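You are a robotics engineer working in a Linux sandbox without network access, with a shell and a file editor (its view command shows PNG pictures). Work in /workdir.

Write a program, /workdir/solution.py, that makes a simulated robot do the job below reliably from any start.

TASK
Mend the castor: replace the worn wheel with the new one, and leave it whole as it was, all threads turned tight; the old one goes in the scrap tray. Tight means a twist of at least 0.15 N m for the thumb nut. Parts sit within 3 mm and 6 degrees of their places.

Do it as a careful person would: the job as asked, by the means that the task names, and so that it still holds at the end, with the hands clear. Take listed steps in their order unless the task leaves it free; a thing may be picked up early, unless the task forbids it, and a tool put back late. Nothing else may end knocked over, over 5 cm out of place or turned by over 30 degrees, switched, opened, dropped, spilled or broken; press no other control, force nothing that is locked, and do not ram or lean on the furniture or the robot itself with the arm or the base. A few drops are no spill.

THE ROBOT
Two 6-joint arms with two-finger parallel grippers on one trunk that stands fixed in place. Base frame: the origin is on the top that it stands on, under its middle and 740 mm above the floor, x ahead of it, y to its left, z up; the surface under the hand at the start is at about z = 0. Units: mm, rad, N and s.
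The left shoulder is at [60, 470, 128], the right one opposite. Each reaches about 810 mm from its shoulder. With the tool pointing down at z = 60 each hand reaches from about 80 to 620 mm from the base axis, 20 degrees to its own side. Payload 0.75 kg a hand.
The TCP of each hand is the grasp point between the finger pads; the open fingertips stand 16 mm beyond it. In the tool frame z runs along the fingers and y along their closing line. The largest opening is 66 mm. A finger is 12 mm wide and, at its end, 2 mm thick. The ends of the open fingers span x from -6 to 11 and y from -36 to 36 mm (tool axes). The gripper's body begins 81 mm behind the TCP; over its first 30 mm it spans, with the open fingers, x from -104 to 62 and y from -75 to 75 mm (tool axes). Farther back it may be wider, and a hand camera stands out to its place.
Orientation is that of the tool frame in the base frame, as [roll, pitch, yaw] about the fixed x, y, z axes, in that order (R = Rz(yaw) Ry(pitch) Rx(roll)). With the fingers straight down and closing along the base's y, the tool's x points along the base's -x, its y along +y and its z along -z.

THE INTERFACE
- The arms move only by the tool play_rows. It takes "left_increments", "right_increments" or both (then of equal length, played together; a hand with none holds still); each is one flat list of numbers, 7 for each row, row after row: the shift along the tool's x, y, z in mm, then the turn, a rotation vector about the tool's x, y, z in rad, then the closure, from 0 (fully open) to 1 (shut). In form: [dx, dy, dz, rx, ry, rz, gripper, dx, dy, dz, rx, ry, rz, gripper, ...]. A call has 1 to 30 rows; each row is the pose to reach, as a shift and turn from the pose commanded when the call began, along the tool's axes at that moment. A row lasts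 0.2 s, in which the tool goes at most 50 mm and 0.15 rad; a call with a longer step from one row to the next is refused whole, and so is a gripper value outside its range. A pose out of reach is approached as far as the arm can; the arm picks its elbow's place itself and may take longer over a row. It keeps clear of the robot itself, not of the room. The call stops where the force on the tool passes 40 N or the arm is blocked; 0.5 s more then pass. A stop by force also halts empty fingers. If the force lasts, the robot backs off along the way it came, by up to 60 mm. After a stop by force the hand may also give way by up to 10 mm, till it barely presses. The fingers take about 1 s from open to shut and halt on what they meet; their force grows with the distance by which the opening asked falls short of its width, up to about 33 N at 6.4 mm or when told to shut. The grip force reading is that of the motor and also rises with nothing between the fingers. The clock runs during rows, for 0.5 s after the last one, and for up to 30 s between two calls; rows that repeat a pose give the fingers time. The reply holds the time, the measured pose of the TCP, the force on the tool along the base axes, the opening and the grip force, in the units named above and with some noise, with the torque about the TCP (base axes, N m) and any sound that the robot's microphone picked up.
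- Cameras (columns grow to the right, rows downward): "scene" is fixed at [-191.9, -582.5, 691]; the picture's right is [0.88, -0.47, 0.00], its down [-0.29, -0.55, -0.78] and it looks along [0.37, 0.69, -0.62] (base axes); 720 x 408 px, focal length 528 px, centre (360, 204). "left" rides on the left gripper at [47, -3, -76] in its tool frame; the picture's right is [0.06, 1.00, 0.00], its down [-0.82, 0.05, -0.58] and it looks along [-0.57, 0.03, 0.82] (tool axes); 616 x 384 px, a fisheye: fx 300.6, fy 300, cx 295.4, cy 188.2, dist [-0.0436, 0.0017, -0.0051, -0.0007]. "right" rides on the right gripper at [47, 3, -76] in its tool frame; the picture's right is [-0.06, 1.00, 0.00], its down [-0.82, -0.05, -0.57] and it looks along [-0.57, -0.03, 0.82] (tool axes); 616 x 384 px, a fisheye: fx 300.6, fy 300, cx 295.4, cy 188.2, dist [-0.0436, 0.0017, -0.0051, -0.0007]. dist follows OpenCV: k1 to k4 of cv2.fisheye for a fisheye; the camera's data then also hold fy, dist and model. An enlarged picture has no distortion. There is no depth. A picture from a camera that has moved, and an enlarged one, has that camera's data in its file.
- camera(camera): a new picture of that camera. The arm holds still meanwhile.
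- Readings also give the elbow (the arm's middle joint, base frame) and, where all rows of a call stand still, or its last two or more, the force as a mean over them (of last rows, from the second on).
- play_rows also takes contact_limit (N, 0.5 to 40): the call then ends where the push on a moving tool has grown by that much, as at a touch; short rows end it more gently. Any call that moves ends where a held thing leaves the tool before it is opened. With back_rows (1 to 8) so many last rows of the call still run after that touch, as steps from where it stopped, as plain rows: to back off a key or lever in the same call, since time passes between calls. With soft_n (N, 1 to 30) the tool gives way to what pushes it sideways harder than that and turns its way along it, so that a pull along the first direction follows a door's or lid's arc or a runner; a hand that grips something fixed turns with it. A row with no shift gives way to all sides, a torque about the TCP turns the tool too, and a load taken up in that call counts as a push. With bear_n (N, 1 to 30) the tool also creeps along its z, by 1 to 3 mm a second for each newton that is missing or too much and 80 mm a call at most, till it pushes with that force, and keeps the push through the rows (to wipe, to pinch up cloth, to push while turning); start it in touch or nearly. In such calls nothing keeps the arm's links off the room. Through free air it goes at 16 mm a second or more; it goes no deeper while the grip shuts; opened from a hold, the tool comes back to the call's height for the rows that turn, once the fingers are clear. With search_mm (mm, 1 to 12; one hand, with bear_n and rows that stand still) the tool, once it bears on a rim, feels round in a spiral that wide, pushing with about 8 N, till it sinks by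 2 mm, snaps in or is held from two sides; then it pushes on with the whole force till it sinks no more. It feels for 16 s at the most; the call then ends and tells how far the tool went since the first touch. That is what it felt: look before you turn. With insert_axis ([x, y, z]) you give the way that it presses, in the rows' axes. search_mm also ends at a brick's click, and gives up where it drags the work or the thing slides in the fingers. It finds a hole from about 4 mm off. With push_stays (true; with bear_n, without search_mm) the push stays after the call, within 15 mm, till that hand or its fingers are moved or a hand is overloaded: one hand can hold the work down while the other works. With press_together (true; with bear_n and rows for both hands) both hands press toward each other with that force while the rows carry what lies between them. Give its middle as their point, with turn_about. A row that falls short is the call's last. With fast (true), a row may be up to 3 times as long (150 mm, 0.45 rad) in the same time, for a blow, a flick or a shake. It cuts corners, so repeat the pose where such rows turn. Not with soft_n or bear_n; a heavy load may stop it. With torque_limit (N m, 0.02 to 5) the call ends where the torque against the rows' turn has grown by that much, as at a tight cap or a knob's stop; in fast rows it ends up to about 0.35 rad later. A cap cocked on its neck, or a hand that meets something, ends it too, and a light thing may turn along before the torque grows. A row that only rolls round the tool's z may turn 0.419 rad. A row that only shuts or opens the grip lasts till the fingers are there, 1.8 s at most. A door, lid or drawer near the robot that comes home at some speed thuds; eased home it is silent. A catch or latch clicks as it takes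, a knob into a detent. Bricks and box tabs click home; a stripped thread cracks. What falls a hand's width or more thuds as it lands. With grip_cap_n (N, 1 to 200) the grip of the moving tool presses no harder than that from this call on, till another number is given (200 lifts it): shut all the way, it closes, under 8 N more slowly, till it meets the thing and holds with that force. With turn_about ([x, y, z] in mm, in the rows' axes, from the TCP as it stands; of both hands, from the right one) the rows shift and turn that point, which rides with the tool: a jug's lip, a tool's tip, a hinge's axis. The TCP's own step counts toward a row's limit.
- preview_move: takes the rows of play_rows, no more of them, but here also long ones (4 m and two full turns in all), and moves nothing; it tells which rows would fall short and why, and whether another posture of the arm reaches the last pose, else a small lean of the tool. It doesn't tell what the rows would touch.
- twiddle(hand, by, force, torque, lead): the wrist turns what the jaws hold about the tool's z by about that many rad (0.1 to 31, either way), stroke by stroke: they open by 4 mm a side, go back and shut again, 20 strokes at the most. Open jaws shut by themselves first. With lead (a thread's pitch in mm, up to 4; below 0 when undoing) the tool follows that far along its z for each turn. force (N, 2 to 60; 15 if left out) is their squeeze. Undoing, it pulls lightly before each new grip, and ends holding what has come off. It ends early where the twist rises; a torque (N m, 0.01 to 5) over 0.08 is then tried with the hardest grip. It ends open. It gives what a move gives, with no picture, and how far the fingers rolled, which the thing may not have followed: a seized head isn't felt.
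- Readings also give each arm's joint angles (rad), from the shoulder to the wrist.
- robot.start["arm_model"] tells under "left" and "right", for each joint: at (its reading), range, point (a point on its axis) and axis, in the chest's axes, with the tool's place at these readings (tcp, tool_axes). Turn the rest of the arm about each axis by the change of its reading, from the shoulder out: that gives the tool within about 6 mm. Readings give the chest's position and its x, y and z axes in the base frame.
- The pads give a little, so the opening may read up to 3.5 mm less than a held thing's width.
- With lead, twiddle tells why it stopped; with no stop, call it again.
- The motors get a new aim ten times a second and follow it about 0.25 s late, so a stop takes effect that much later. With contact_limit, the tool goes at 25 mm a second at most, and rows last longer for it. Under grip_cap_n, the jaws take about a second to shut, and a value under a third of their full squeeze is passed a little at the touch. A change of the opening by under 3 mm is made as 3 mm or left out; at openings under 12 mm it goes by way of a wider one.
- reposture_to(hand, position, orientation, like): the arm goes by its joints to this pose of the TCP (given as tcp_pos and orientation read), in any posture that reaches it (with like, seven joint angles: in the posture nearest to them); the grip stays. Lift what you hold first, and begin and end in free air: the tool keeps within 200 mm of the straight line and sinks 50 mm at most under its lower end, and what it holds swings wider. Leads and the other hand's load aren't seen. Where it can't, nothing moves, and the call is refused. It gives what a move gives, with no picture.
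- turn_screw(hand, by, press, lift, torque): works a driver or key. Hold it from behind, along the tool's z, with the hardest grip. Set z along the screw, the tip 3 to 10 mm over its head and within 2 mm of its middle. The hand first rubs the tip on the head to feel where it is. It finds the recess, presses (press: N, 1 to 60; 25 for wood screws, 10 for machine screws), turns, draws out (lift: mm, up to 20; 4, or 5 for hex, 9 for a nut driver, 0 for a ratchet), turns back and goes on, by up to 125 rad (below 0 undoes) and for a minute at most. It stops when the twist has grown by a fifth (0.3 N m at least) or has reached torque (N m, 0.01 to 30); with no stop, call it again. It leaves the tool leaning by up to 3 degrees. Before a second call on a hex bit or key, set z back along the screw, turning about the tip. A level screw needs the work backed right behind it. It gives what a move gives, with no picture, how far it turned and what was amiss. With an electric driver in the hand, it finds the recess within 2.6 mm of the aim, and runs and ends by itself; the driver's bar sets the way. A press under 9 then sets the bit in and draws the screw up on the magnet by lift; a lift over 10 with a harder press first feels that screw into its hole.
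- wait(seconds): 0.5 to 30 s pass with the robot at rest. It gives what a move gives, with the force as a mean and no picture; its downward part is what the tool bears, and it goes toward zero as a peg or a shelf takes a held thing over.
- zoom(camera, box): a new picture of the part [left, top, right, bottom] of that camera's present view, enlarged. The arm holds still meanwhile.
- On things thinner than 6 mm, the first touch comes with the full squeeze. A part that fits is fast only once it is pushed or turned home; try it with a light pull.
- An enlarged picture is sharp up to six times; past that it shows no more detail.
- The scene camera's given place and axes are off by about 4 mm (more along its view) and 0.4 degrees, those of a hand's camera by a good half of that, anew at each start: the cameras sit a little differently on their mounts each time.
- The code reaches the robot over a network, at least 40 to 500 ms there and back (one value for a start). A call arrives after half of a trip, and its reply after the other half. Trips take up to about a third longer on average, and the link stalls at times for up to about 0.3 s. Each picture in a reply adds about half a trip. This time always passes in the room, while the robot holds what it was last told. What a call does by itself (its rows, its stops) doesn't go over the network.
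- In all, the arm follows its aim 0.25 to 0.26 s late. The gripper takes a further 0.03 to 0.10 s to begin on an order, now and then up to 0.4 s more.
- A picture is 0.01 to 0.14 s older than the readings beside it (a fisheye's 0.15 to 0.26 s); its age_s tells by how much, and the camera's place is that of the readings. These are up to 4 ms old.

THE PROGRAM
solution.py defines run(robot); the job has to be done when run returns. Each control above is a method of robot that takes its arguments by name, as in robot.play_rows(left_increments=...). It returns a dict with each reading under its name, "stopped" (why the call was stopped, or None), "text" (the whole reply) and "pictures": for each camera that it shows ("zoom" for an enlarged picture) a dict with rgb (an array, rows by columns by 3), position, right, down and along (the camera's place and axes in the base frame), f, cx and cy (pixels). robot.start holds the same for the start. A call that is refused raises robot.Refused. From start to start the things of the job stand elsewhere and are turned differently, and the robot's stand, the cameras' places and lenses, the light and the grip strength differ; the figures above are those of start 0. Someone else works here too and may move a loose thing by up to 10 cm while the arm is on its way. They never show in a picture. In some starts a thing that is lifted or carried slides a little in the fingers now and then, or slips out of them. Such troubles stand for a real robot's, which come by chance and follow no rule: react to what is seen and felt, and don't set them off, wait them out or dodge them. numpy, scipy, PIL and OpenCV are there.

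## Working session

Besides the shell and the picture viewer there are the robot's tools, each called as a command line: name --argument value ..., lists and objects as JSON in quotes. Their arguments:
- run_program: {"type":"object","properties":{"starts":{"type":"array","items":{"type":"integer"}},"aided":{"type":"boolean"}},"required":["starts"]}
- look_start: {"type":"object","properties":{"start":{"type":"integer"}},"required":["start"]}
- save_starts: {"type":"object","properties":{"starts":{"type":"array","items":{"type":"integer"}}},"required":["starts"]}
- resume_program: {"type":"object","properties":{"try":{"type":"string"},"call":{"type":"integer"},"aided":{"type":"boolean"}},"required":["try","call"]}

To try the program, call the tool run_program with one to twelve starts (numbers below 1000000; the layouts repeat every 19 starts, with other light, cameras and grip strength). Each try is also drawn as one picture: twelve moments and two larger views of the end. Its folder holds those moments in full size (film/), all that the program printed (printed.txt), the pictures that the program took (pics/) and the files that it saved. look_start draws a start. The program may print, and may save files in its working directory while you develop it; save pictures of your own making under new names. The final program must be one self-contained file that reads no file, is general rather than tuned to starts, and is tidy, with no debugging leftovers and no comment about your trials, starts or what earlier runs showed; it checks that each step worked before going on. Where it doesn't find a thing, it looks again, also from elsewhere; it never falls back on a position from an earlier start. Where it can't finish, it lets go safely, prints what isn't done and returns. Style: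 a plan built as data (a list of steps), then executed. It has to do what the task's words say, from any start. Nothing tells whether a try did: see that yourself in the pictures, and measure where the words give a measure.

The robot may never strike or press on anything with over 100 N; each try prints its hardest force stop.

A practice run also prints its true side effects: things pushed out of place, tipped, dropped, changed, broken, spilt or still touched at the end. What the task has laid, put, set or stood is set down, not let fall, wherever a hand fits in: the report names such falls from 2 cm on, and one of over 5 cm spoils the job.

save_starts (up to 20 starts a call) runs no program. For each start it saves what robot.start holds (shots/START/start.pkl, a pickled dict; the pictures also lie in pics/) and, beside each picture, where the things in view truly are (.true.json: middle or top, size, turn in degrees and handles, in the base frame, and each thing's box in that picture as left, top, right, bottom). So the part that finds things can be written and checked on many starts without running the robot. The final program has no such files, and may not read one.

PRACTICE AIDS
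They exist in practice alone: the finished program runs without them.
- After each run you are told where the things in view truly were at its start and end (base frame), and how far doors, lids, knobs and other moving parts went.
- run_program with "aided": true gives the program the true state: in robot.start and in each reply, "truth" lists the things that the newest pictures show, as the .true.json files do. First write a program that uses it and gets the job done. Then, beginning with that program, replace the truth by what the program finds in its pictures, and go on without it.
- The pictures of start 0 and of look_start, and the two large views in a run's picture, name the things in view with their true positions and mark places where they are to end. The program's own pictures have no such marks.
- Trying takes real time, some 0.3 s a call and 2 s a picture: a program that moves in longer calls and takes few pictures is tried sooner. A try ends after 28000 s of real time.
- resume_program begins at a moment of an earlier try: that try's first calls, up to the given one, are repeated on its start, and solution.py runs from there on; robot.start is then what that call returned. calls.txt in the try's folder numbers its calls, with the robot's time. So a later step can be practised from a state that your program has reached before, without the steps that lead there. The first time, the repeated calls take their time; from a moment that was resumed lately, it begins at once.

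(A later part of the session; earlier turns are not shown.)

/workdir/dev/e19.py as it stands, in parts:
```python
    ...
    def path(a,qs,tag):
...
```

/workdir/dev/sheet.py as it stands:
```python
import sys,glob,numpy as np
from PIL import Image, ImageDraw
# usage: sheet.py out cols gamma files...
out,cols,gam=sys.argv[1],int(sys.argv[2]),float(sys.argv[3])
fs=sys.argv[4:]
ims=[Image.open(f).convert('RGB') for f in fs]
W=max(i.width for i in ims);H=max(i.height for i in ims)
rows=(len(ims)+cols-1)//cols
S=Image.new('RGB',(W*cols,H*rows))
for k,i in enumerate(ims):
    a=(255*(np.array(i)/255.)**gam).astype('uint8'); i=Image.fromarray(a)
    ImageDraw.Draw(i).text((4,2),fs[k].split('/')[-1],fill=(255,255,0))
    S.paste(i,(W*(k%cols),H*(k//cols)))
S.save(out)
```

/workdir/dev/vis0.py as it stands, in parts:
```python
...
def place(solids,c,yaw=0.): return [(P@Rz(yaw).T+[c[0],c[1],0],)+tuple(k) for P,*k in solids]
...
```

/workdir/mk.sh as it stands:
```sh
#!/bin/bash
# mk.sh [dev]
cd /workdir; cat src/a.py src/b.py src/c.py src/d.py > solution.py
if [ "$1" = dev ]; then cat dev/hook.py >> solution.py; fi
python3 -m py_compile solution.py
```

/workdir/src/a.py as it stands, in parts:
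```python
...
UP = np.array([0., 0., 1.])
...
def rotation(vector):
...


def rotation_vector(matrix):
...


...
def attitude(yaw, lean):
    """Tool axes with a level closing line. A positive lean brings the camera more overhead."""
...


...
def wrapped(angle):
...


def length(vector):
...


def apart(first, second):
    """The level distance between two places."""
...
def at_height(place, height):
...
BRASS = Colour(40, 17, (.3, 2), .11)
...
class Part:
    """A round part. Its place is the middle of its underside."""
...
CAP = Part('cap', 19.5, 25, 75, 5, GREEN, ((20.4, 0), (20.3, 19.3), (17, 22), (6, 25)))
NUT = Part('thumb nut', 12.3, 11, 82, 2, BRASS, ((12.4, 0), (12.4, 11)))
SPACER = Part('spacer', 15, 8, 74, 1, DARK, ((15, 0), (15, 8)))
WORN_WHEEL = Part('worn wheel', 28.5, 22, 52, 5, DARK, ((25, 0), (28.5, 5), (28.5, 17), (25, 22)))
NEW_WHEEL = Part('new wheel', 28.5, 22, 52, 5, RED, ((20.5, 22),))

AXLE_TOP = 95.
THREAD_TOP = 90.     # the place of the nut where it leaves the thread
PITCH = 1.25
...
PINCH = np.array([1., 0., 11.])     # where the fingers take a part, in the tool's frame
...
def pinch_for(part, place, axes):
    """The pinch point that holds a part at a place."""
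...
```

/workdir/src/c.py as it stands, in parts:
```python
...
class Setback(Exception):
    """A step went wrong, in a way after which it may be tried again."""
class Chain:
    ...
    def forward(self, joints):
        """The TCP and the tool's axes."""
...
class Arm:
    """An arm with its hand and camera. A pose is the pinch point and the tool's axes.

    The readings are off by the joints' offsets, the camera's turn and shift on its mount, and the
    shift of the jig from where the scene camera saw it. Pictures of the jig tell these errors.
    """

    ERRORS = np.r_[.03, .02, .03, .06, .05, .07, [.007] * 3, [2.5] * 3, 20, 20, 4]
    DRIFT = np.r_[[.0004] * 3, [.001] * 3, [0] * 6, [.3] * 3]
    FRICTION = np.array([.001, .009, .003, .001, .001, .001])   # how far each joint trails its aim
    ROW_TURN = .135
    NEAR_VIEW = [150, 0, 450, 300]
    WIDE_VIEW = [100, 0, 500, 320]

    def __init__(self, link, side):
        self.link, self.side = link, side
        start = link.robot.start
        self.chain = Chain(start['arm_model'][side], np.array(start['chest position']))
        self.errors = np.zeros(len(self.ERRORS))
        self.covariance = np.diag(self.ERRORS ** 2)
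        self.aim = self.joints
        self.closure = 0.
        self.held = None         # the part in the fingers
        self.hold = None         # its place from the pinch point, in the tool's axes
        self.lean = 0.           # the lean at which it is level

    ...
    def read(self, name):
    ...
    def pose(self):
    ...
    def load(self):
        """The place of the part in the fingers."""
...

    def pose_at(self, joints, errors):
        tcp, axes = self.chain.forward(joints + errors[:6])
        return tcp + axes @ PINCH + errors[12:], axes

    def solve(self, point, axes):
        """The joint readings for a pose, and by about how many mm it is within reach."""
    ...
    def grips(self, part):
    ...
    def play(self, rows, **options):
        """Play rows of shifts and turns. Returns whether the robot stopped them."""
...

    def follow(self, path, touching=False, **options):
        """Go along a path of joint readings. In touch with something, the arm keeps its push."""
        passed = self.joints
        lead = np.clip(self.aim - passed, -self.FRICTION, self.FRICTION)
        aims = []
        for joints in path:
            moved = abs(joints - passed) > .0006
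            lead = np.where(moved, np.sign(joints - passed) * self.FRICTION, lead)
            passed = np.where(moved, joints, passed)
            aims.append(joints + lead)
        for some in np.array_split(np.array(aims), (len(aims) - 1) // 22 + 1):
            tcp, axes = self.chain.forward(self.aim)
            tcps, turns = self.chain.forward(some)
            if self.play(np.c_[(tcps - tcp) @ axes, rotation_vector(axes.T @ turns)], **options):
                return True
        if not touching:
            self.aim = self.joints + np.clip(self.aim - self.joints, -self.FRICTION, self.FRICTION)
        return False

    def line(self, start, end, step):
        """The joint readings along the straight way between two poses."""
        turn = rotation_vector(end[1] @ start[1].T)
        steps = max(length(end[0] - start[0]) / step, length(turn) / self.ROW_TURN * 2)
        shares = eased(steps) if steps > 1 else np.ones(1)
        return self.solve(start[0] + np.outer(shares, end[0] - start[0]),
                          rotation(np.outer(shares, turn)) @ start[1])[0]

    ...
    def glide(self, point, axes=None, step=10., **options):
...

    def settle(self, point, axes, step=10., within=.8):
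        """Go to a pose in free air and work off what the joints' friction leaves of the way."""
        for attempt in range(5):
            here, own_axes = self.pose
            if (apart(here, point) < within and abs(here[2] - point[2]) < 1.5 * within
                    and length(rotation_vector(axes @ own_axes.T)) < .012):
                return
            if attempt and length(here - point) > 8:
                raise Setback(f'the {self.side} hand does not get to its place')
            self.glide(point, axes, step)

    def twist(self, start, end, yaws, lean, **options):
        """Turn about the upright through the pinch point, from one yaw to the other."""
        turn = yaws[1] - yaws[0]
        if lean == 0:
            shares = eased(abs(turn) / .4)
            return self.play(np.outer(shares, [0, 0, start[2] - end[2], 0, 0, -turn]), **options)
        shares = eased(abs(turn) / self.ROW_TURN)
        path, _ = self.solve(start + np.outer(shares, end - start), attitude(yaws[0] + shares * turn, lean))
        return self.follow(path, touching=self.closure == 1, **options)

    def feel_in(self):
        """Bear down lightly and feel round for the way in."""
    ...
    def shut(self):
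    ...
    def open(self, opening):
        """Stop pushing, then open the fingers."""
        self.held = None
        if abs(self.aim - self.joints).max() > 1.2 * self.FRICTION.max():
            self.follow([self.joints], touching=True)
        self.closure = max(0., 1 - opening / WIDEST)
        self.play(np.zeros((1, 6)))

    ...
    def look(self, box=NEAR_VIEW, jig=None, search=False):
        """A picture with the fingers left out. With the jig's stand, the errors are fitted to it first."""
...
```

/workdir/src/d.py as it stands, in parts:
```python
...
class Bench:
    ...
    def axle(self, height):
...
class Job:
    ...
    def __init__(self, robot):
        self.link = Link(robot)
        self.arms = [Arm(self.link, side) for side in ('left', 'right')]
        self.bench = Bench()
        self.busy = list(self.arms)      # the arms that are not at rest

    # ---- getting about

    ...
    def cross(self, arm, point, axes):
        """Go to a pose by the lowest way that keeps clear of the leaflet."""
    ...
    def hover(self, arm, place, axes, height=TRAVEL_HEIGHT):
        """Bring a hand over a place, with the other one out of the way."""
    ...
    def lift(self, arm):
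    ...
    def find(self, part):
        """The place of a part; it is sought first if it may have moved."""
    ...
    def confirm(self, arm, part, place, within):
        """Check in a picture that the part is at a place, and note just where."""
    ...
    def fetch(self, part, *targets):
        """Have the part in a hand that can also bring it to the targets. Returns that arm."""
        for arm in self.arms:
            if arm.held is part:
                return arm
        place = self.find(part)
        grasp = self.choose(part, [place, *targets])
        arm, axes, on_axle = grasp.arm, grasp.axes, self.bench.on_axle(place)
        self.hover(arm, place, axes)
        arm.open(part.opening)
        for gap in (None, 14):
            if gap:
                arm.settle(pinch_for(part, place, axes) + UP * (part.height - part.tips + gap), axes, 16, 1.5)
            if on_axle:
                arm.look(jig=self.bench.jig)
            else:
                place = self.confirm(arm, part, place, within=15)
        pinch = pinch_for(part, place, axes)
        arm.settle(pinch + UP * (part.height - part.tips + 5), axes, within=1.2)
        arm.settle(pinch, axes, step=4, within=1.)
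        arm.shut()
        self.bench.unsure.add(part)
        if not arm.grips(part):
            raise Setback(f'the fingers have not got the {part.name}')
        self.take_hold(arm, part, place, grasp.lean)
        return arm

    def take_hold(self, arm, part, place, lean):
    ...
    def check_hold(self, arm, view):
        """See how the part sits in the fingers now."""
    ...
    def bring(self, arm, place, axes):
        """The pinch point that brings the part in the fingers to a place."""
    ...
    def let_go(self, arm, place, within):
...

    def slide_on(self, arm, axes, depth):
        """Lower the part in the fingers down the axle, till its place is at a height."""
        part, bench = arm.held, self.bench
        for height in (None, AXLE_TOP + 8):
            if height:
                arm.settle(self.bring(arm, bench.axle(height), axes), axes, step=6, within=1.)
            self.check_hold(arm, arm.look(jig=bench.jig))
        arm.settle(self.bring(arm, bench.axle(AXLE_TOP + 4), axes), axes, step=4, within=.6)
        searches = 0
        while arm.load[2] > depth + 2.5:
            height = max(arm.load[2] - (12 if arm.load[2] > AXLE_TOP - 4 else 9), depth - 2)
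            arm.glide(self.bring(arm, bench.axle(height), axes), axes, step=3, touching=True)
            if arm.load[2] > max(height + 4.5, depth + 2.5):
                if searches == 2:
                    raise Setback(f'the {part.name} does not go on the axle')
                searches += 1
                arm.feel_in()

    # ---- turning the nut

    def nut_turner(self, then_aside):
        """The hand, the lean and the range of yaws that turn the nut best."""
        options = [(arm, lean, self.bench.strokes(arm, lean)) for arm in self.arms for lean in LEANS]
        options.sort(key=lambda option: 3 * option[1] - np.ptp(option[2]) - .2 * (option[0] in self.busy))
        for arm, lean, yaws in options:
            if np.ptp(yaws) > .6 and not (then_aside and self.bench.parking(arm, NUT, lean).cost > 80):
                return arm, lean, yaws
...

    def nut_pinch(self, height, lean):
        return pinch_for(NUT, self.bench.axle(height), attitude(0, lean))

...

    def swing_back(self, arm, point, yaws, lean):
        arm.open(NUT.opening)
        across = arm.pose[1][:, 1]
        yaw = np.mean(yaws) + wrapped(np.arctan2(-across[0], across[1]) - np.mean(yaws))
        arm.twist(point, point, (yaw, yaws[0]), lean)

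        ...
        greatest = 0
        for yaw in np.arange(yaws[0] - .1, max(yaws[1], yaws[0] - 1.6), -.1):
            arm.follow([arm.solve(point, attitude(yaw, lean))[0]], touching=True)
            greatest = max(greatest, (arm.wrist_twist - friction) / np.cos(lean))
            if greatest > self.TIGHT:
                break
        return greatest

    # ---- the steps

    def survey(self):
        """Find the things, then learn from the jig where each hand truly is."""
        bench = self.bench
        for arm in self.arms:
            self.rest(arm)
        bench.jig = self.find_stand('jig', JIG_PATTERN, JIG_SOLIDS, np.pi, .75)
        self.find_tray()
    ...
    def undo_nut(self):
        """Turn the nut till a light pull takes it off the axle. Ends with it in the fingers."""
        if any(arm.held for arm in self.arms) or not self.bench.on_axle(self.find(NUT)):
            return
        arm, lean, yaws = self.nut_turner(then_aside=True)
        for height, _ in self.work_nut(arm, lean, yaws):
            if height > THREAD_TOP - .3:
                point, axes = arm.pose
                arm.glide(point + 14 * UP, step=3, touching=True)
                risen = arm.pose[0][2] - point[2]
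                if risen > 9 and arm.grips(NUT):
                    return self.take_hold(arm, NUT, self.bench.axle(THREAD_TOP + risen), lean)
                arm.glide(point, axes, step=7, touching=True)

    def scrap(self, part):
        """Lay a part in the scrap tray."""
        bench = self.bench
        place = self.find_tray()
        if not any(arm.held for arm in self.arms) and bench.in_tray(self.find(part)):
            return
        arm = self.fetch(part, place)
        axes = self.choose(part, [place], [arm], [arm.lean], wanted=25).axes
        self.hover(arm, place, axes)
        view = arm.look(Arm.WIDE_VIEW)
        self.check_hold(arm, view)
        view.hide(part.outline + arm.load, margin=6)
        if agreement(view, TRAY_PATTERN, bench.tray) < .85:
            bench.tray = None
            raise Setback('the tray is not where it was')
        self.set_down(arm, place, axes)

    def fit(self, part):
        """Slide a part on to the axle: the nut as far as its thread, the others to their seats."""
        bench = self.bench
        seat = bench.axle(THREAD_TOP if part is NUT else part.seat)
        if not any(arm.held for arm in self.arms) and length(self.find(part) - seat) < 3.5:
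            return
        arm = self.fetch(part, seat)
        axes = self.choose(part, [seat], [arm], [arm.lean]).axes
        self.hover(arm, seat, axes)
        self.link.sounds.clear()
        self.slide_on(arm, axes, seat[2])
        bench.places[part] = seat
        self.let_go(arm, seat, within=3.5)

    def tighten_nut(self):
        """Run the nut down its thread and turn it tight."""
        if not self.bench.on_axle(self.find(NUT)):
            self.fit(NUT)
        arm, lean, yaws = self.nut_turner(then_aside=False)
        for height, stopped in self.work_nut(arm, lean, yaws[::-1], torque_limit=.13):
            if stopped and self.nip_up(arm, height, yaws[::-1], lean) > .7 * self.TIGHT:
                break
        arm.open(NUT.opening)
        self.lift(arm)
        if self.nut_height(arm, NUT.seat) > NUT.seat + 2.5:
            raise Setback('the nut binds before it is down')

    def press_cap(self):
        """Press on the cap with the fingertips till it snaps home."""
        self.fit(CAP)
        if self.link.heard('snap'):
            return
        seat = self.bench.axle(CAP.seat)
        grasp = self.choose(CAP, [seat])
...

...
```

View /workdir/v/f1.png

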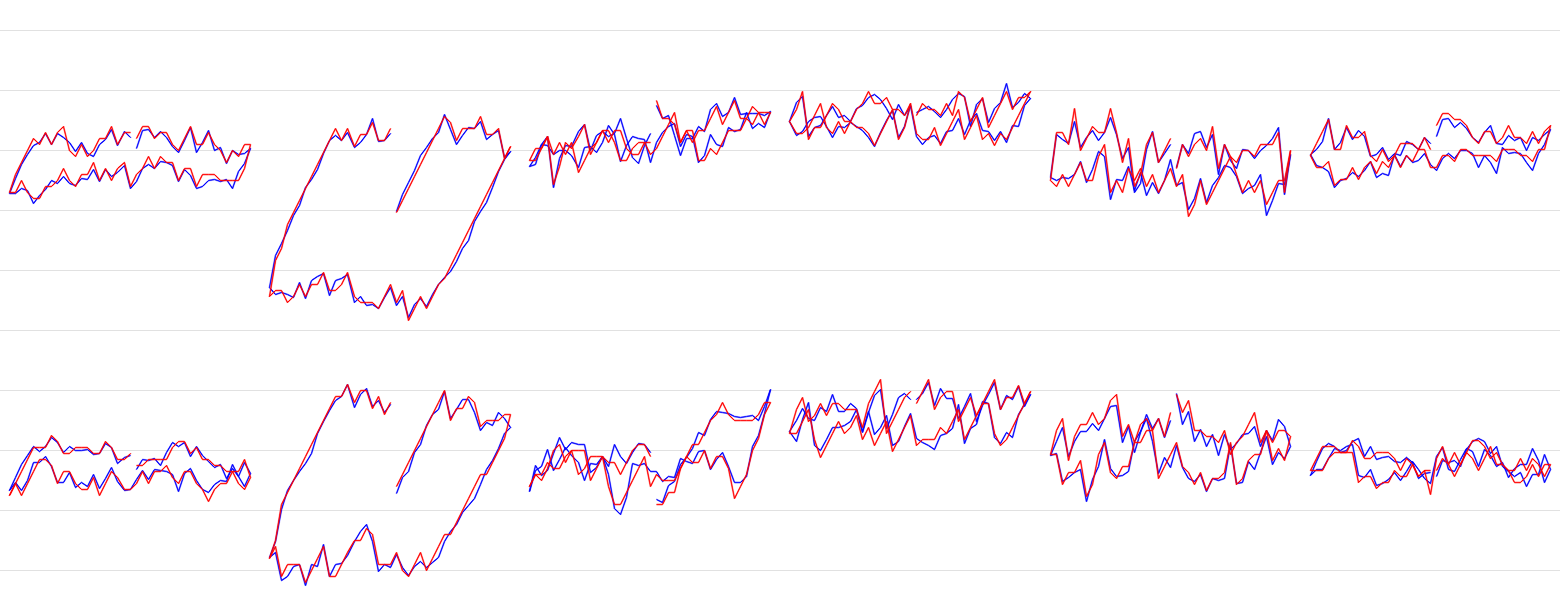

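```bash
cd /workdir; awk '/===== fit the new wheel/{p=1} /===== turn the thumb/{p=0} p' runs/022_start3/log.txt | cut -c1-190 | sed 's/fit\.//; s/slide_on/so/' | head -110
```

```text
===== fit the new wheel real 128 s
180 322s r fetch.hover.rest.cross n11 [ -20.4 -365.2  301.8] y-0.00 t0.2 F[ 0  0 -3] T0.01 w65.9
181 326s l fetch.hover.cross n15 [-29.  155.7 132.1] y-0.00 t0.6 F[-3  6 -1] T-0.01 w45.9
182 327s l fetch.open n1 [-28.6 154.3 132. ] y-0.00 t0.6 F[-2  5 -2] T0.01 w65.9
183 zoom fetch.confirm.look.picture
     fit new wheel from [-28.4 151.6  -0. ] to [-28.  151.4  -1.2] tilt 0.0 sup 1.00 [((-28), (152), 0, 0)]
184 330s l fetch.settle.glide n8 [-26.7 145.7  44.8] y0.00 t0.6 F[ 1 -2  3] T-0.04 w65.9
185 330s l fetch.settle.glide n1 [-28.  151.5  39.9] y-0.00 t0.3 F[ 2 -6 -1] T0.01 w65.9
186 zoom fetch.confirm.look.picture
     fit new wheel from [-28.  151.4  -1.2] to [-28.1 151.6  -2.1] tilt 0.0 sup 1.00 [((-28), (152), 0, 0)]
187 332s l fetch.settle.glide n1 [-28.3 151.   30.9] y0.00 t0.0 F[ 1 -2  3] T-0.05 w65.9
188 334s l fetch.settle.glide n8 [-28.5 153.2   8.4] y0.00 t0.1 F[ 1 -2  2] T-0.02 w65.9
189 335s l fetch.settle.glide n1 [-28.8 153.7   5.6] y0.00 t0.4 F[0 2 1] T-0.01 w65.9
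190 336s l fetch.settle.glide n1 [-28.  153.2   7.2] y0.00 t0.5 F[-1  2 -3] T0.01 w65.9
191 337s l fetch.settle.glide n1 [-28.2 152.7   7.5] y-0.00 t0.4 F[ 0  0 -3] T-0.03 w65.9
192 338s l fetch.settle.glide n1 [-28.2 152.2   7.5] y-0.00 t0.3 F[ 1 -3 -2] T0.03 w65.9
193 339s l fetch.shut n1 [-28.  150.1   8. ] y0.00 t0.3 F[ 1 -4  0] T-0.01 w55.9
194 342s l fetch.take_hold.lift.glide n12 [-28.  149.6  69.8] y-0.00 t0.8 F[ 0  0 -5] T0.07 w55.9 load[-28.  149.5  59.7] true[-29 150 61 t1 y-49]
195 345s l fetch.take_hold.lift.glide n12 [-28.5 150.7 132.2] y0.00 t0.4 F[ 0 -1 -4] T-0.03 w55.9 load[-28.5 150.7 122.1] true[-30 151 124 t0 y-49]
196 349s l hover.cross n15 [  0.7  -0.6 138.9] y0.00 t0.6 F[-4 11 -4] T-0.02 w55.9 load[  0.6  -0.7 128.8] true[-1 0 131 t0 y-49]
197 zoom so.look.picture
     align [-0.1  0.1  0.3]
     fit new wheel from [  0.5  -0.6 129.1] to [ -0.1  -0.7 128.8] tilt 0.1 sup 1.00 [((-1), (-1), 131, 0)]
     fit new wheel from [  0.5  -0.6 129.1] to [ -0.1  -0.7 128.8] tilt 0.1 sup 1.00 [((-1), (-1), 131, 0)]
198 352s l so.settle.glide n7 [  0.6  -3.  117.4] y-0.00 t0.5 F[ 1 -2  3] T-0.02 w55.9 load[ -0.1  -3.2 107. ] true[0 -3 110 t0 y-49]
199 352s l so.settle.glide n1 [  0.6  -0.2 113.9] y-0.00 t0.2 F[ 2 -7  2] T0.01 w55.9 load[ -0.2  -0.2 103.5] true[-1 0 106 t0 y-49]
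200 zoom so.look.picture
     align [-0.2 -0.1  0.2]
     fit new wheel from [ -0.5  -0.3 103.7] to [ -0.1  -0.3 103.8] tilt 0.4 sup 1.00 [((0), (0), 106, 0)]
     fit new wheel from [ -0.5  -0.3 103.7] to [ -0.1  -0.3 103.8] tilt 0.4 sup 1.00 [((0), (0), 106, 0)]
201 354s l so.settle.glide n4 [  0.3   0.2 110.5] y-0.00 t0.2 F[ 2 -6  2] T-0.04 w55.9 load[ -0.2   0.2 100.3] true[0 0 103 t0 y-49]
202 355s l so.settle.glide n1 [  0.4  -0.1 106.5] y-0.00 t0.1 F[ 3 -8  1] T0.03 w55.9 load[-0.1 -0.1 96.3] true[0 0 99 t0 y-49]
203 356s l so.settle.glide n1 [  0.8   1.1 104.7] y0.00 t0.2 F[ 3 -9  1] T-0.03 w55.9 load[ 0.3  1.1 94.5] true[0 1 97 t0 y-49]
204 358s l so.settle.glide n4 [  0.2   1.8 106. ] y0.00 t0.5 F[-1  2 -4] T-0.08 w55.9 load[-0.3  1.9 95.8] true[-1 2 98 t1 y-49]
205 359s l so.settle.glide n1 [  0.5   0.5 108.7] y0.00 t0.2 F[-1  3 -5] T-0.01 w55.9 load[ 0.   0.4 98.5] true[0 0 101 t0 y-49]
206 361s l so.glide n7 [  0.7  -1.3 101.3] y0.00 t0.5 F[ 2 -2  1] T0.04 w55.9 load[ 0.2 -1.4 91.1] true[0 -1 94 t0 y-49]
207 364s l so.feel_in n5 [ 0.6  0.3 84.8] y-0.00 t0.2 F[-3  7 -3] T-0.05 w55.9 load[ 0.1  0.2 74.6] true[0 0 77 t0 y-49] STOP 5 (left hand): it sank and bears again, or is held from tw
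208 366s l so.glide n6 [ 1.  -0.9 84.5] y0.00 t1.0 F[ 0  0 16] T-0.01 w55.9 load[ 0.6 -1.1 74.4] true[0 -1 76 t1 y-49]
209 372s l so.feel_in n5 [ 0.9 -0.6 59.9] y-0.00 t1.1 F[-1  5 -1] T0.06 w55.9 load[ 0.5 -0.8 49.7] true[0 0 51 t1 y-49] STOP 5 (left hand): it sank and bears again, or is held from two
210 373s l let_go.open n1 [ 0.6  0.4 60. ] y-0.00 t0.9 F[-4  9 -1] T-0.00 w65.9
211 375s l let_go.lift.glide n9 [  0.6   1.7 126.4] y-0.00 t0.2 F[ 0 -1 -4] T-0.02 w65.9
212 zoom let_go.confirm.look.picture
     align [ 0.1 -0.  -0.1]
     fit new wheel from [ 0.  0. 52.] to [ 0.4 -0.4 50. ] tilt 0.0 sup 1.00 [((0), (0), 52, 0)]
===== fit the spacer real 153 s
213 378s l fetch.hover.cross n9 [ 75.6 123.9 140.1] y0.00 t0.7 F[ 5 -8  1] T0.06 w65.9
214 379s l fetch.open n1 [ 75.2 124.4 140.4] y0.00 t0.8 F[ 5 -8  1] T0.03 w45.9
215 zoom fetch.confirm.look.picture
     fit spacer from [ 75.5 125.    0.3] to [ 75.5 124.7   0.5] tilt 0.0 sup 0.62 [((76), (125), 0, 0)]
216 383s l fetch.settle.glide n10 [ 77.4 123.5  34.4] y-0.00 t1.1 F[ 1 -2  2] T0.03 w45.9
217 384s l fetch.settle.glide n1 [ 75.6 125.1  27.1] y0.00 t0.1 F[-2  3  0] T0.01 w45.9
218 zoom fetch.confirm.look.picture
     fit spacer from [ 75.5 124.7   0.5] to [ 74.4 124.6   1.8] tilt -0.0 sup 0.97 [((76), (125), 0, 0)]
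219 385s l fetch.settle.glide n1 [ 75.  124.1  21.2] y-0.00 t0.1 F[ 1 -1  3] T-0.06 w45.9
220 387s l fetch.settle.glide n6 [ 73.7 125.6   6.5] y-0.00 t0.1 F[ 0 -1  3] T-0.05 w45.9
221 388s l fetch.settle.glide n1 [ 73.5 125.7   5.9] y-0.00 t0.2 F[-2  2  1] T-0.02 w45.9
222 388s l fetch.settle.glide n1 [ 73.1 126.2   5.9] y0.00 t0.5 F[-2  1 -3] T0.00 w45.9
223 389s l fetch.settle.glide n1 [ 73.5 126.3   6.8] y-0.00 t0.4 F[ 0  0 -3] T-0.01 w45.9
224 390s l fetch.settle.glide n1 [ 74.7 124.3   8.2] y0.00 t0.1 F[-2  2 -3] T0.03 w45.9
225 391s l fetch.shut n1 [ 75.1 122.2   8.6] y0.00 t0.5 F[ 2 -2 -1] T0.03 w29.4
226 394s l fetch.take_hold.lift.glide n12 [ 76.  122.6  69.6] y0.00 t0.6 F[ 0  0 -4] T0.01 w29.4 load[ 75.4 122.6  62.8] true[77 123 61 t0 y-81]
227 398s l fetch.take_hold.lift.glide n12 [ 75.4 122.4 131.9] y0.01 t0.4 F[ 0 -1 -4] T-0.01 w29.4 load[ 74.8 122.3 125.1] true[76 122 123 t0 y-81]
228 401s l hover.cross n13 [  0.    0.2 138.7] y-0.00 t0.7 F[-4 11 -5] T-0.06 w29.4 load[ -0.5   0.2 131.9] true[1 0 130 t0 y-81]
229 zoom so.look.picture
     align [-0.1  0.   0.1]
     fit spacer from [ -0.6   0.2 132. ] to [ -0.5   0.2 131.5] tilt -0.0 sup 0.60 [((1), (0), 130, 0)]
     fit spacer from [ -0.6   0.2 132. ] to [ -0.4   0.2 131.3] tilt -0.5 sup 0.58 [((1), (0), 130, 0)]
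230 403s l so.settle.glide n7 [ -0.1  -1.5 113.7] y-0.00 t0.3 F[ 1 -2  2] T0.02 w29.4 load[ -0.6  -1.5 106.4] true[1 -1 105 t0 y-82]
231 404s l so.settle.glide n1 [  0.3  -1.  110.8] y-0.00 t0.3 F[ 0 -2  3] T-0.01 w29.4 load[ -0.3  -0.9 103.5] true[1 -1 102 t1 y-82]
232 zoom so.look.picture
     align [ 0.3 -0.4  0.6]
     fit spacer from [ -0.   -1.3 104.1] to [  0.   -0.9 103. ] tilt -0.8 sup 0.53 [((1), (0), 101, 1)]
     fit spacer from [ -0.   -1.3 104.1] to [  0.2  -0.9 102.6] tilt -1.4 sup 0.52 [((1), (0), 101, 1)]
233 406s l so.settle.glide n4 [  1.4  -0.8 107.4] y0.00 t0.3 F[ 0 -1  3] T0.02 w29.4 load[ 0.9 -0.3 99. ] true[2 0 98 t1 y-81]
234 407s l so.settle.glide n1 [  1.4  -0.2 103.2] y0.00 t0.3 F[  4 -11   6] T-0.00 w29.4 load[ 0.9  0.3 94.8] true[2 0 94 t1 y-81]
235 408s l so.settle.glide n4 [  1.2   0.  103.2] y0.00 t0.3 F[  4 -10   1] T0.02 w29.4 load[ 0.8  0.5 94.8] true[2 1 94 t1 y-81]
236 410s l so.settle.glide n4 [ -1.    1.4 103.7] y-0.00 t0.8 F[ 2 -4 -2] T0.00 w29.4 load[-1.5  2.  95.3] true[-1 2 94 t1 y-81]
237 412s l so.settle.glide n4 [ -0.4  -0.3 106.6] y-0.00 t0.2 F[ 1 -2 -2] T0.00 w29.4 load[-0.9  0.2 98.2] true[0 0 97 t1 y-81]
238 414s l so.glide n7 [  0.2  -1.6 102.8] y-0.00 t0.4 F[ 2 -4 11] T-0.01 w29.4 load[-0.3 -1.2 94.4] true[1 -1 93 t0 y-81]
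239 419s l so.feel_in n5 [-0.6 -0.9 86.2] y0.00 t0.5 F[-1  4 -2] T-0.01 w29.4 load[-1.1 -0.5 77.8] true[0 0 77 t1 y-81] STOP 5 (left hand): it sank and bears again, or is held from two
240 420s l so.glide n4 [-0.5 -1.3 86. ] y-0.00 t0.7 F[-2  4 10] T0.00 w29.4 load[-0.9 -0.9 77.5] true[0 -1 77 t1 y-81]
241 434s l so.feel_in n5 [ 0.  -0.8 83.3] y-0.00 t0.2 F[-2  5 -1] T-0.00 w29.4 load[-0.4 -0.3 74.9] true[0 0 74 t0 y-81] STOP 5 (left hand): it sank and bears again, or is held from tw
242 435s l let_go.open n1 [-0.3 -0.4 84.3] y-0.00 t0.4 F[-2  8 -2] T0.02 w46.2
243 437s l let_go.lift.glide n7 [ -0.6   0.5 127.4] y-0.00 t0.9 F[ 0  0 -4] T-0.03 w46.2
244 zoom let_go.confirm.look.picture
     align [-0.1  0.4 -0.6]
     fit spacer from [ 0.  0. 74.] to [ 0.6 -0.2 73.5] tilt 0.0 sup 0.82 [((0), (0), 74, 0)]
===== put the thumb nut on the axle real 182 s
245 443s l fetch.hover.rest.cross n22 [-18.  398.7 304.2] y0.00 t2.0 F[ 3 -2  3] T0.03 w46.2
246 446s r fetch.hover.cross n16 [ -72.6 -103.   133.4] y-0.00 t1.2 F[-1 -5  0] T-0.03 w65.9
247 448s r fetch.open n1 [ -72.6 -102.8  133.5] y-0.00 t1.1 F[-2 -4  0] T0.02 w41.0
248 zoom fetch.confirm.look.picture
     fit thumb nut from [ -74.1 -100.1    0.1] to [-77.3 -99.1   0.2] tilt 0.0 sup 0.96 [((-77), (-99), 0, 0)]
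249 451s r fetch.settle.glide n9 [-75.4 -95.5  31.7] y-0.00 t0.4 F[0 1 3] T0.05 w41.0
250 452s r fetch.settle.glide n1 [-77.4 -99.1  28.8] y-0.00 t0.3 F[1 5 0] T0.02 w41.0
251 zoom fetch.confirm.look.picture
     fit thumb nut from [-77.3 -99.1   0.2] to [-78.7 -99.2   0.9] tilt -0.0 sup 1.00 [((-77), (-99), 0, 0)]
252 453s r fetch.settle.glide n1 [-80.  -99.5  22.8] y0.00 t0.4 F[0 0 2] T-0.01 w41.0
253 454s r fetch.settle.glide n1 [ -79.3 -100.3   20.1] y-0.00 t0.2 F[-1 -4  1] T-0.03 w41.0
254 454s r fetch.settle.glide n1 [ -79.7 -100.7   20.5] y0.00 t0.4 F[ 0  1 -1] T0.02 w41.0
255 455s r fetch.settle.glide n1 [-78.3 -99.   22.4] y0.00 t0.2 F[ 0 -1 -3] T-0.03 w41.0
256 457s r fetch.settle.glide n6 [-77.2 -96.3  11.6] y0.00 t0.6 F[0 1 4] T-0.01 w41.0
257 459s r fetch.settle.glide n4 [-79.6 -99.9   6.7] y-0.00 t0.2 F[-1  0  2] T-0.02 w41.0
258 460s r fetch.settle.glide n1 [ -79.3 -101.9    6.7] y0.00 t0.5 F[ 0  0 -3] T-0.02 w41.0
259 461s r fetch.settle.glide n1 [ -79.  -100.2    7.7] y0.00 t0.4 F[ 0  0 -2] T0.06 w41.0
260 462s r fetch.settle.glide n1 [-78.1 -97.6   8.5] y-0.01 t0.3 F[ 1  4 -2] T0.00 w41.0
261 463s r fetch.shut n1 [-78.1 -97.2   9.2] y-0.01 t0.3 F[0 0 1] T-0.04 w24.8
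262 466s r fetch.take_hold.lift.glide n12 [-78.2 -97.8  72.2] y-0.01 t0.4 F[ 1  2 -5] T0.02 w24.8 load[-78.7 -97.7  63.9] true[-78 -98 63 t0 y91]
263 469s r fetch.take_hold.lift.glide n11 [-77.8 -97.3 132.5] y-0.00 t0.4 F[ 0  2 -4] T-0.03 w24.8 load[-78.3 -97.2 124.3] true[-78 -97 124 t0 y91]
264 472s r hover.cross n12 [ -0.4   0.6 137.1] y0.00 t0.3 F[-3 -6 -2] T0.02 w24.8 load[ -0.9   0.6 128.8] true[0 0 128 t0 y91]
```

```bash
cd /workdir; grep -n "fit thumb nut" runs/022_start1/log.txt | cut -c1-150 | head -40; ls runs/022_start1/o*.jpg | tr '\n' ' ' | sed 's/runs.022_start1.//g'; ls runs/022_start1/pics | head -8
```

```text
59:     fit thumb nut from [ 0.  0. 82.] to [-0.5  0.2 87.9] tilt -0.0 sup 1.00 [((0), (0), 82, 0)]
91:     fit thumb nut from [ 0.   0.  87.9] to [-0.5  0.3 90.2] tilt -0.0 sup 1.00 [((0), (0), 84, 0)]
108:     fit thumb nut from [ 0.  0. 90.] to [-0.5  0.3 91. ] tilt -0.0 sup 1.00 [((0), (0), 85, 0)]
131:     fit thumb nut from [ 0.  0. 90.] to [-0.5  0.4 91.7] tilt -0.0 sup 1.00 [((0), (0), 86, 0)]
163:     fit thumb nut from [ 0.  0. 90.] to [-0.3  0.4 90. ] tilt -0.0 sup 0.98 [((0), (0), 88, 0)]
191:     fit thumb nut from [ 0.  0. 90.] to [-0.3  0.4 91.8] tilt -0.0 sup 0.97 [((0), (0), 90, 0)]
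199:     fit thumb nut from [-50.5 222.1 132. ] to [-48.7 222.4 131. ] tilt -2.9 sup 0.63 [((-46), (222), 132, 2)]
200:     fit thumb nut from [-50.5 222.1 132. ] to [-48.5 222.5 130.2] tilt -2.5 sup 0.63 [((-46), (222), 132, 2)]
206:     fit thumb nut from [-50. 225.   0.] to [-50.1 225.6   0.1] tilt 0.0 sup 0.95 [((-48), (225), 0, 0)]
o006.jpg o010.jpg o015.jpg o032.jpg o038.jpg o041.jpg o070.jpg o084.jpg o104.jpg o134.jpg o160.jpg o166.jpg o171.jpg o190.jpg o196.jpg o216.jpg o221.jpg o225.jpg o227.jpg o234.jpg o240.jpg o251.jpg o254.jpg o258.jpg o270.jpg o274.jpg o287.jpg o290.jpg o303.jpg o308.jpg o311.jpg o312.jpg o314.jpg o315.jpg o317.jpg o319.jpg o321.jpg o323.jpg o329.jpg o331.jpg o333.jpg o335.jpg o341.jpg o343.jpg o345.jpg o351.jpg o353.jpg o355.jpg o356.jpg o360.jpg o361.jpg o363.jpg o364.jpg o366.jpg o368.jpg o370.jpg o372.jpg o374.jpg o378.jpg o380.jpg o382.jpg o384.jpg o390.jpg o392.jpg o394.jpg o400.jpg o402.jpg o404.jpg o405.jpg o409.jpg o410.jpg o412.jpg o413.jpg o415.jpg o417.jpg o419.jpg o421.jpg o423.jpg o427.jpg o429.jpg o431.jpg o433.jpg o439.jpg o441.jpg o443.jpg o449.jpg o451.jpg o453.jpg 000_left.json
000_left.png
000_right.json
000_right.png
000_scene.json
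000_scene.png
004_scene.json
004_scene.png
```

```bash
cd /workdir; ls runs/022_start3/o*.jpg | tr '\n' ' ' | sed 's/runs.022_start3.//g'; cd runs; python3 ../dev/sheet.py ../v/s.png 3 1 022_start1/o041.jpg 022_start1/o104.jpg 022_start1/o166.jpg 022_start3/o215.jpg 022_start3/o232.jpg 022_start3/o200.jpg; python3 -c "
from PIL import Image; i=Image.open('../v/s.png'); print(i.size)"
```

```text
o006.jpg o010.jpg o015.jpg o040.jpg o046.jpg o049.jpg o064.jpg o079.jpg o094.jpg o112.jpg o129.jpg o134.jpg o152.jpg o158.jpg o174.jpg o179.jpg o183.jpg o186.jpg o197.jpg o200.jpg o212.jpg o215.jpg o218.jpg o229.jpg o232.jpg o244.jpg o248.jpg o251.jpg o265.jpg o268.jpg o274.jpg o278.jpg o283.jpg o299.jpg o317.jpg o332.jpg o346.jpg o361.jpg o365.jpg o368.jpg o376.jpg o379.jpg o391.jpg (1848, 1232)
```

View /workdir/v/s.png

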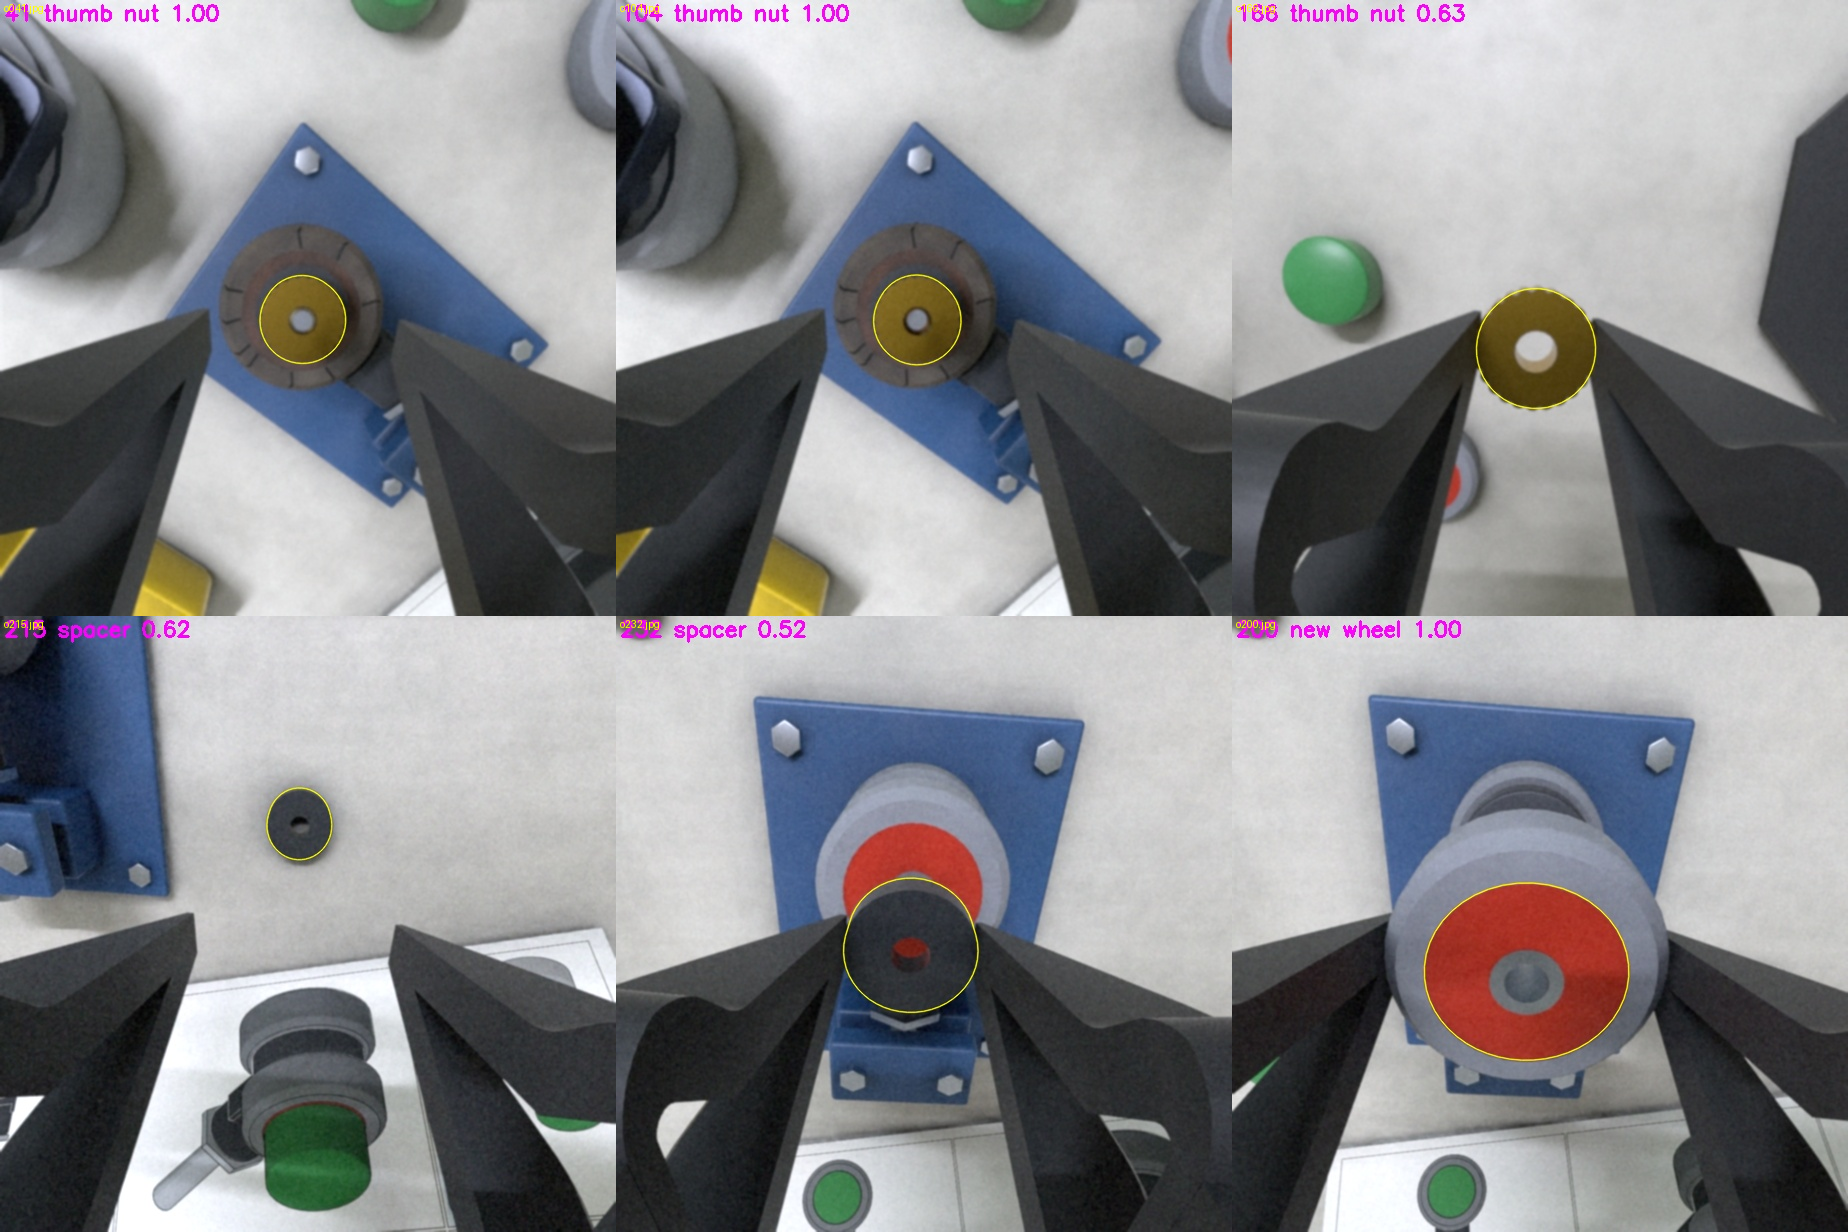

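```bash
cd /workdir; cp -r src src_v1; python3 - <<'E'
import re
def sub(f,a,b):
    s=open(f).read(); assert s.count(a)==1,(f,a,s.count(a)); open(f,'w').write(s.replace(a,b))
def between(f,a,b,new):
    s=open(f).read(); i=s.index(a); j=s.index(b,i); open(f,'w').write(s[:i]+new+s[j:])
c='src/c.py'
sub(c,"""    FRICTION = np.array([.001, .009, .003, .001, .001, .001])   # how far each joint trails its aim
""","""    FRICTION = np.array([2, 3, 4.5, 1.5, 2.5, 1.5]) * 1e-3   # how far each joint trails its aim,
    FRICTION_BY_REACH = np.array([0, 2.2e-5, 0, 0, 0, 0])    # and how much more for each mm of reach
    LEAST_MOVE = np.array([.6, 2.5, 1, .6, .6, .6]) * 1e-3   # a joint doesn't turn back for less
""")
sub(c,"""        self.aim = self.joints
        self.closure = 0.
""","""        self.aim = self.joints
        self.heading = np.zeros(6)   # the way in which each joint turned last
        self.pushing = False
        self.closure = 0.
""")
sub(c,"""            self.aim = self.joints
        if self.held""","""            self.aim, self.heading = self.joints, np.zeros(6)
        if self.held""")
between(c,"    def follow(","    def line(",'''    def lead(self, joints):
        """How far the aim has to be ahead of the joints to overcome their friction."""
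        reach = apart(self.chain.forward(joints)[0], self.chain.shoulder)
        return self.heading * (self.FRICTION + reach * self.FRICTION_BY_REACH)

    def follow(self, path, touching=False, **options):
        """Go along a path of joint readings. In touch with something, the arm keeps its push."""
        passed, aims = self.joints, [self.aim]
        for joints in [*path, path[-1]]:
            moved = abs(joints - passed) > self.LEAST_MOVE
            self.heading = np.where(moved, np.sign(joints - passed), self.heading)
            passed = np.where(moved, joints, passed)
            aim = joints + self.lead(joints)
            tcps, turns = self.chain.forward(np.array([aims[-1], aim]))
            rows = 1 + int(max(length(tcps[1] - tcps[0]) / 48, length(rotation_vector(turns[0].T @ turns[1])) / .146))
            aims += list(np.linspace(aims[-1], aim, rows + 1)[1:])
        self.pushing = touching
        for some in np.array_split(np.array(aims[1:]), (len(aims) - 2) // 22 + 1):
            tcp, axes = self.chain.forward(self.aim)
            tcps, turns = self.chain.forward(some)
            if self.play(np.c_[(tcps - tcp) @ axes, rotation_vector(axes.T @ turns)], **options):
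                return True
        if not touching:
            self.aim = self.joints + self.lead(self.joints)
        return False

''')
between(c,"    def settle(","    def twist(",'''    def trim(self, point):
        """Swing the hand about its wrist, where there is little friction, till it is over a place."""
        here, axes = self.pose
        lever = axes @ (PINCH - self.chain.wrist)
        turn = np.cross(lever, at_height(point, here[2]) - here) / (lever @ lever)
        self.glide(here + np.cross(turn, lever), rotation(turn) @ axes)

    def settle(self, point, axes, step=10., within=.8):
        """Go to a pose in free air and work off what the joints' friction leaves of the way."""
        for attempt in range(7):
            here, own_axes = self.pose
            if attempt > 1 and length(here - point) > 8:
                raise Setback(f'the {self.side} hand does not get to its place')
            if (abs(here[2] - point[2]) > 1 + within or apart(here, point) > 2 + within
                    or length(rotation_vector(axes @ own_axes.T)) > .025):
                self.glide(point, axes, step)
            elif apart(here, point) > within:
                self.trim(point)
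            else:
                return

''')
sub(c,"""        if abs(self.aim - self.joints).max() > 1.2 * self.FRICTION.max():
            self.follow([self.joints], touching=True)
""","""        if self.pushing:
            self.follow([self.joints])
""")
d='src/d.py'
between(d,"    def slide_on(","    # ---- turning the nut",'''    def slide_on(self, arm, axes, depth):
        """Lower the part in the fingers down the axle, till its place is at a height."""
        part, bench = arm.held, self.bench
        self.check_hold(arm, arm.look(jig=bench.jig))
        arm.settle(self.bring(arm, bench.axle(AXLE_TOP + 11), axes), axes, step=6, within=1.5)
        self.check_hold(arm, arm.look(jig=bench.jig))
        arm.settle(self.bring(arm, bench.axle(AXLE_TOP + 4), axes), axes, step=4, within=.5)
        while arm.load[2] > depth + 1.5:
            height = max(arm.load[2] - 9, depth - 2)
            arm.glide(self.bring(arm, bench.axle(height), arm.pose[1]), step=3, touching=True)
            reached = arm.load[2]
            if reached > max(height + 3.5, depth + 1.5):
                arm.feel_in()
                if arm.load[2] > reached - 1.5:
                    break
        if arm.load[2] > depth + 3.5:
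            raise Setback(f'the {part.name} does not go on the axle')

''')
between(d,"    def nut_pinch(","    def swing_back(",'''    def nut_pinch(self, lean):
        return pinch_for(NUT, self.bench.axle(min(self.nut_height, THREAD_TOP)), attitude(0, lean))

    def grip_nut(self, arm, yaw, lean):
        arm.settle(self.nut_pinch(lean), attitude(yaw, lean), step=5, within=1.)
        arm.shut()
        if not arm.grips(NUT):
            self.bench.unsure.add(NUT)
            raise Setback('the fingers have not got the nut')

    def work_nut(self, arm, lean, yaws, **options):
        """Turn the nut stroke by stroke from the first yaw to the second.

        After each stroke, still holding the nut, yield whether the stroke was stopped.
        """
        self.hover(arm, self.bench.jig, attitude(yaws[0], lean))
        arm.open(NUT.opening)
        self.confirm(arm, NUT, self.bench.axle(min(self.nut_height, THREAD_TOP)), within=8)
        for _ in range(int(10 * 2 * np.pi / np.ptp(yaws))):
            self.grip_nut(arm, yaws[0], lean)
            point = self.nut_pinch(lean)
            rise = (yaws[1] - yaws[0]) * PITCH / (2 * np.pi)
            stopped = arm.twist(point, point + rise * UP, yaws, lean, **options)
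            share = (arm.yaw(np.mean(yaws)) - yaws[0]) / (yaws[1] - yaws[0])
            self.nut_height = max(self.nut_height + share * rise, NUT.seat)
            yield stopped
            self.swing_back(arm, yaws, lean)
        raise Setback('the nut turns on and on')

''')
between(d,"    def swing_back(","    # ---- the steps",'''    def swing_back(self, arm, yaws, lean):
        point = self.nut_pinch(lean)
        arm.open(NUT.opening)
        arm.twist(point, point, (arm.yaw(np.mean(yaws)), yaws[0]), lean)

    def nip_up(self, arm, yaws, lean):
        """Grip the nut anew and turn it on in small steps. Returns the greatest twist that it took."""
        self.swing_back(arm, yaws, lean)
        friction = abs(arm.wrist_twist)
        self.grip_nut(arm, yaws[0], lean)
        greatest = 0
        for yaw in np.arange(yaws[0] - .1, max(yaws[1], yaws[0] - 1.6), -.1):
            arm.follow([arm.solve(self.nut_pinch(lean), attitude(yaw, lean))[0]], touching=True)
            greatest = max(greatest, (arm.wrist_twist - friction) / np.cos(lean))
            if greatest > self.TIGHT:
                break
        return greatest

''')
between(d,"        for height, _ in self.work_nut(arm, lean, yaws):","    def scrap(",'''        for _ in self.work_nut(arm, lean, yaws):
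            if self.nut_height > THREAD_TOP + .3:
                point, axes = arm.pose
                arm.glide(point + 10 * UP, step=3, touching=True)
                risen = arm.pose[0][2] - point[2]
                if risen > 6.5 and arm.grips(NUT):
                    return self.take_hold(arm, NUT, self.bench.axle(THREAD_TOP + risen), lean)
                self.nut_height = THREAD_TOP - PITCH / 2
                arm.open(NUT.opening)

''')
between(d,"        for height, stopped in self.work_nut(arm, lean, yaws[::-1]","    def press_cap(",'''        for stopped in self.work_nut(arm, lean, yaws[::-1], torque_limit=.13):
            if stopped and self.nip_up(arm, yaws[::-1], lean) > .7 * self.TIGHT:
                break
        arm.open(NUT.opening)
        self.lift(arm)
        if self.nut_height > NUT.seat + 2.5:
            raise Setback('the nut binds before it is down')
        self.confirm(arm, NUT, self.bench.axle(NUT.seat), within=8)

''')
sub(d,"""        bench.places[part] = seat
        self.let_go(arm, seat, within=3.5)
""","""        bench.places[part] = seat
        if part is NUT:
            self.nut_height = THREAD_TOP
        self.let_go(arm, seat, within=6)
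""")
sub(d,"length(self.find(part) - seat) < 3.5","length(self.find(part) - seat) < 6")
sub(d,"""        self.busy = list(self.arms)      # the arms that are not at rest
""","""        self.busy = list(self.arms)      # the arms that are not at rest
        self.nut_height = NUT.seat       # as counted from its turns
""")
sub(d,"""        arm.settle(pinch + UP * (part.height - part.tips + 5), axes, within=1.2)
""","""        arm.settle(pinch + UP * (part.height - part.tips + 6), axes, within=1.5)
""")
sub(c,"""    def pose_at(self""",'''    def yaw(self, near):
        """The hand's turn about the upright, within half a turn of a given one."""
        across = self.pose[1][:, 1]
        return near + wrapped(np.arctan2(-across[0], across[1]) - near)

    def pose_at(self''')
a='src/a.py'
sub(a,"NUT = Part('thumb nut', 12.3, 11, 82, 2, BRASS, ((12.4, 0), (12.4, 11)))","NUT = Part('thumb nut', 12.3, 11, 82, 3, BRASS, ((12.65, 0), (12.65, 11)))")
sub(a,"RED, ((20.5, 22),))","RED, ((20.1, 22),))")
E
./mk.sh dev
```

```text
(no output)
```

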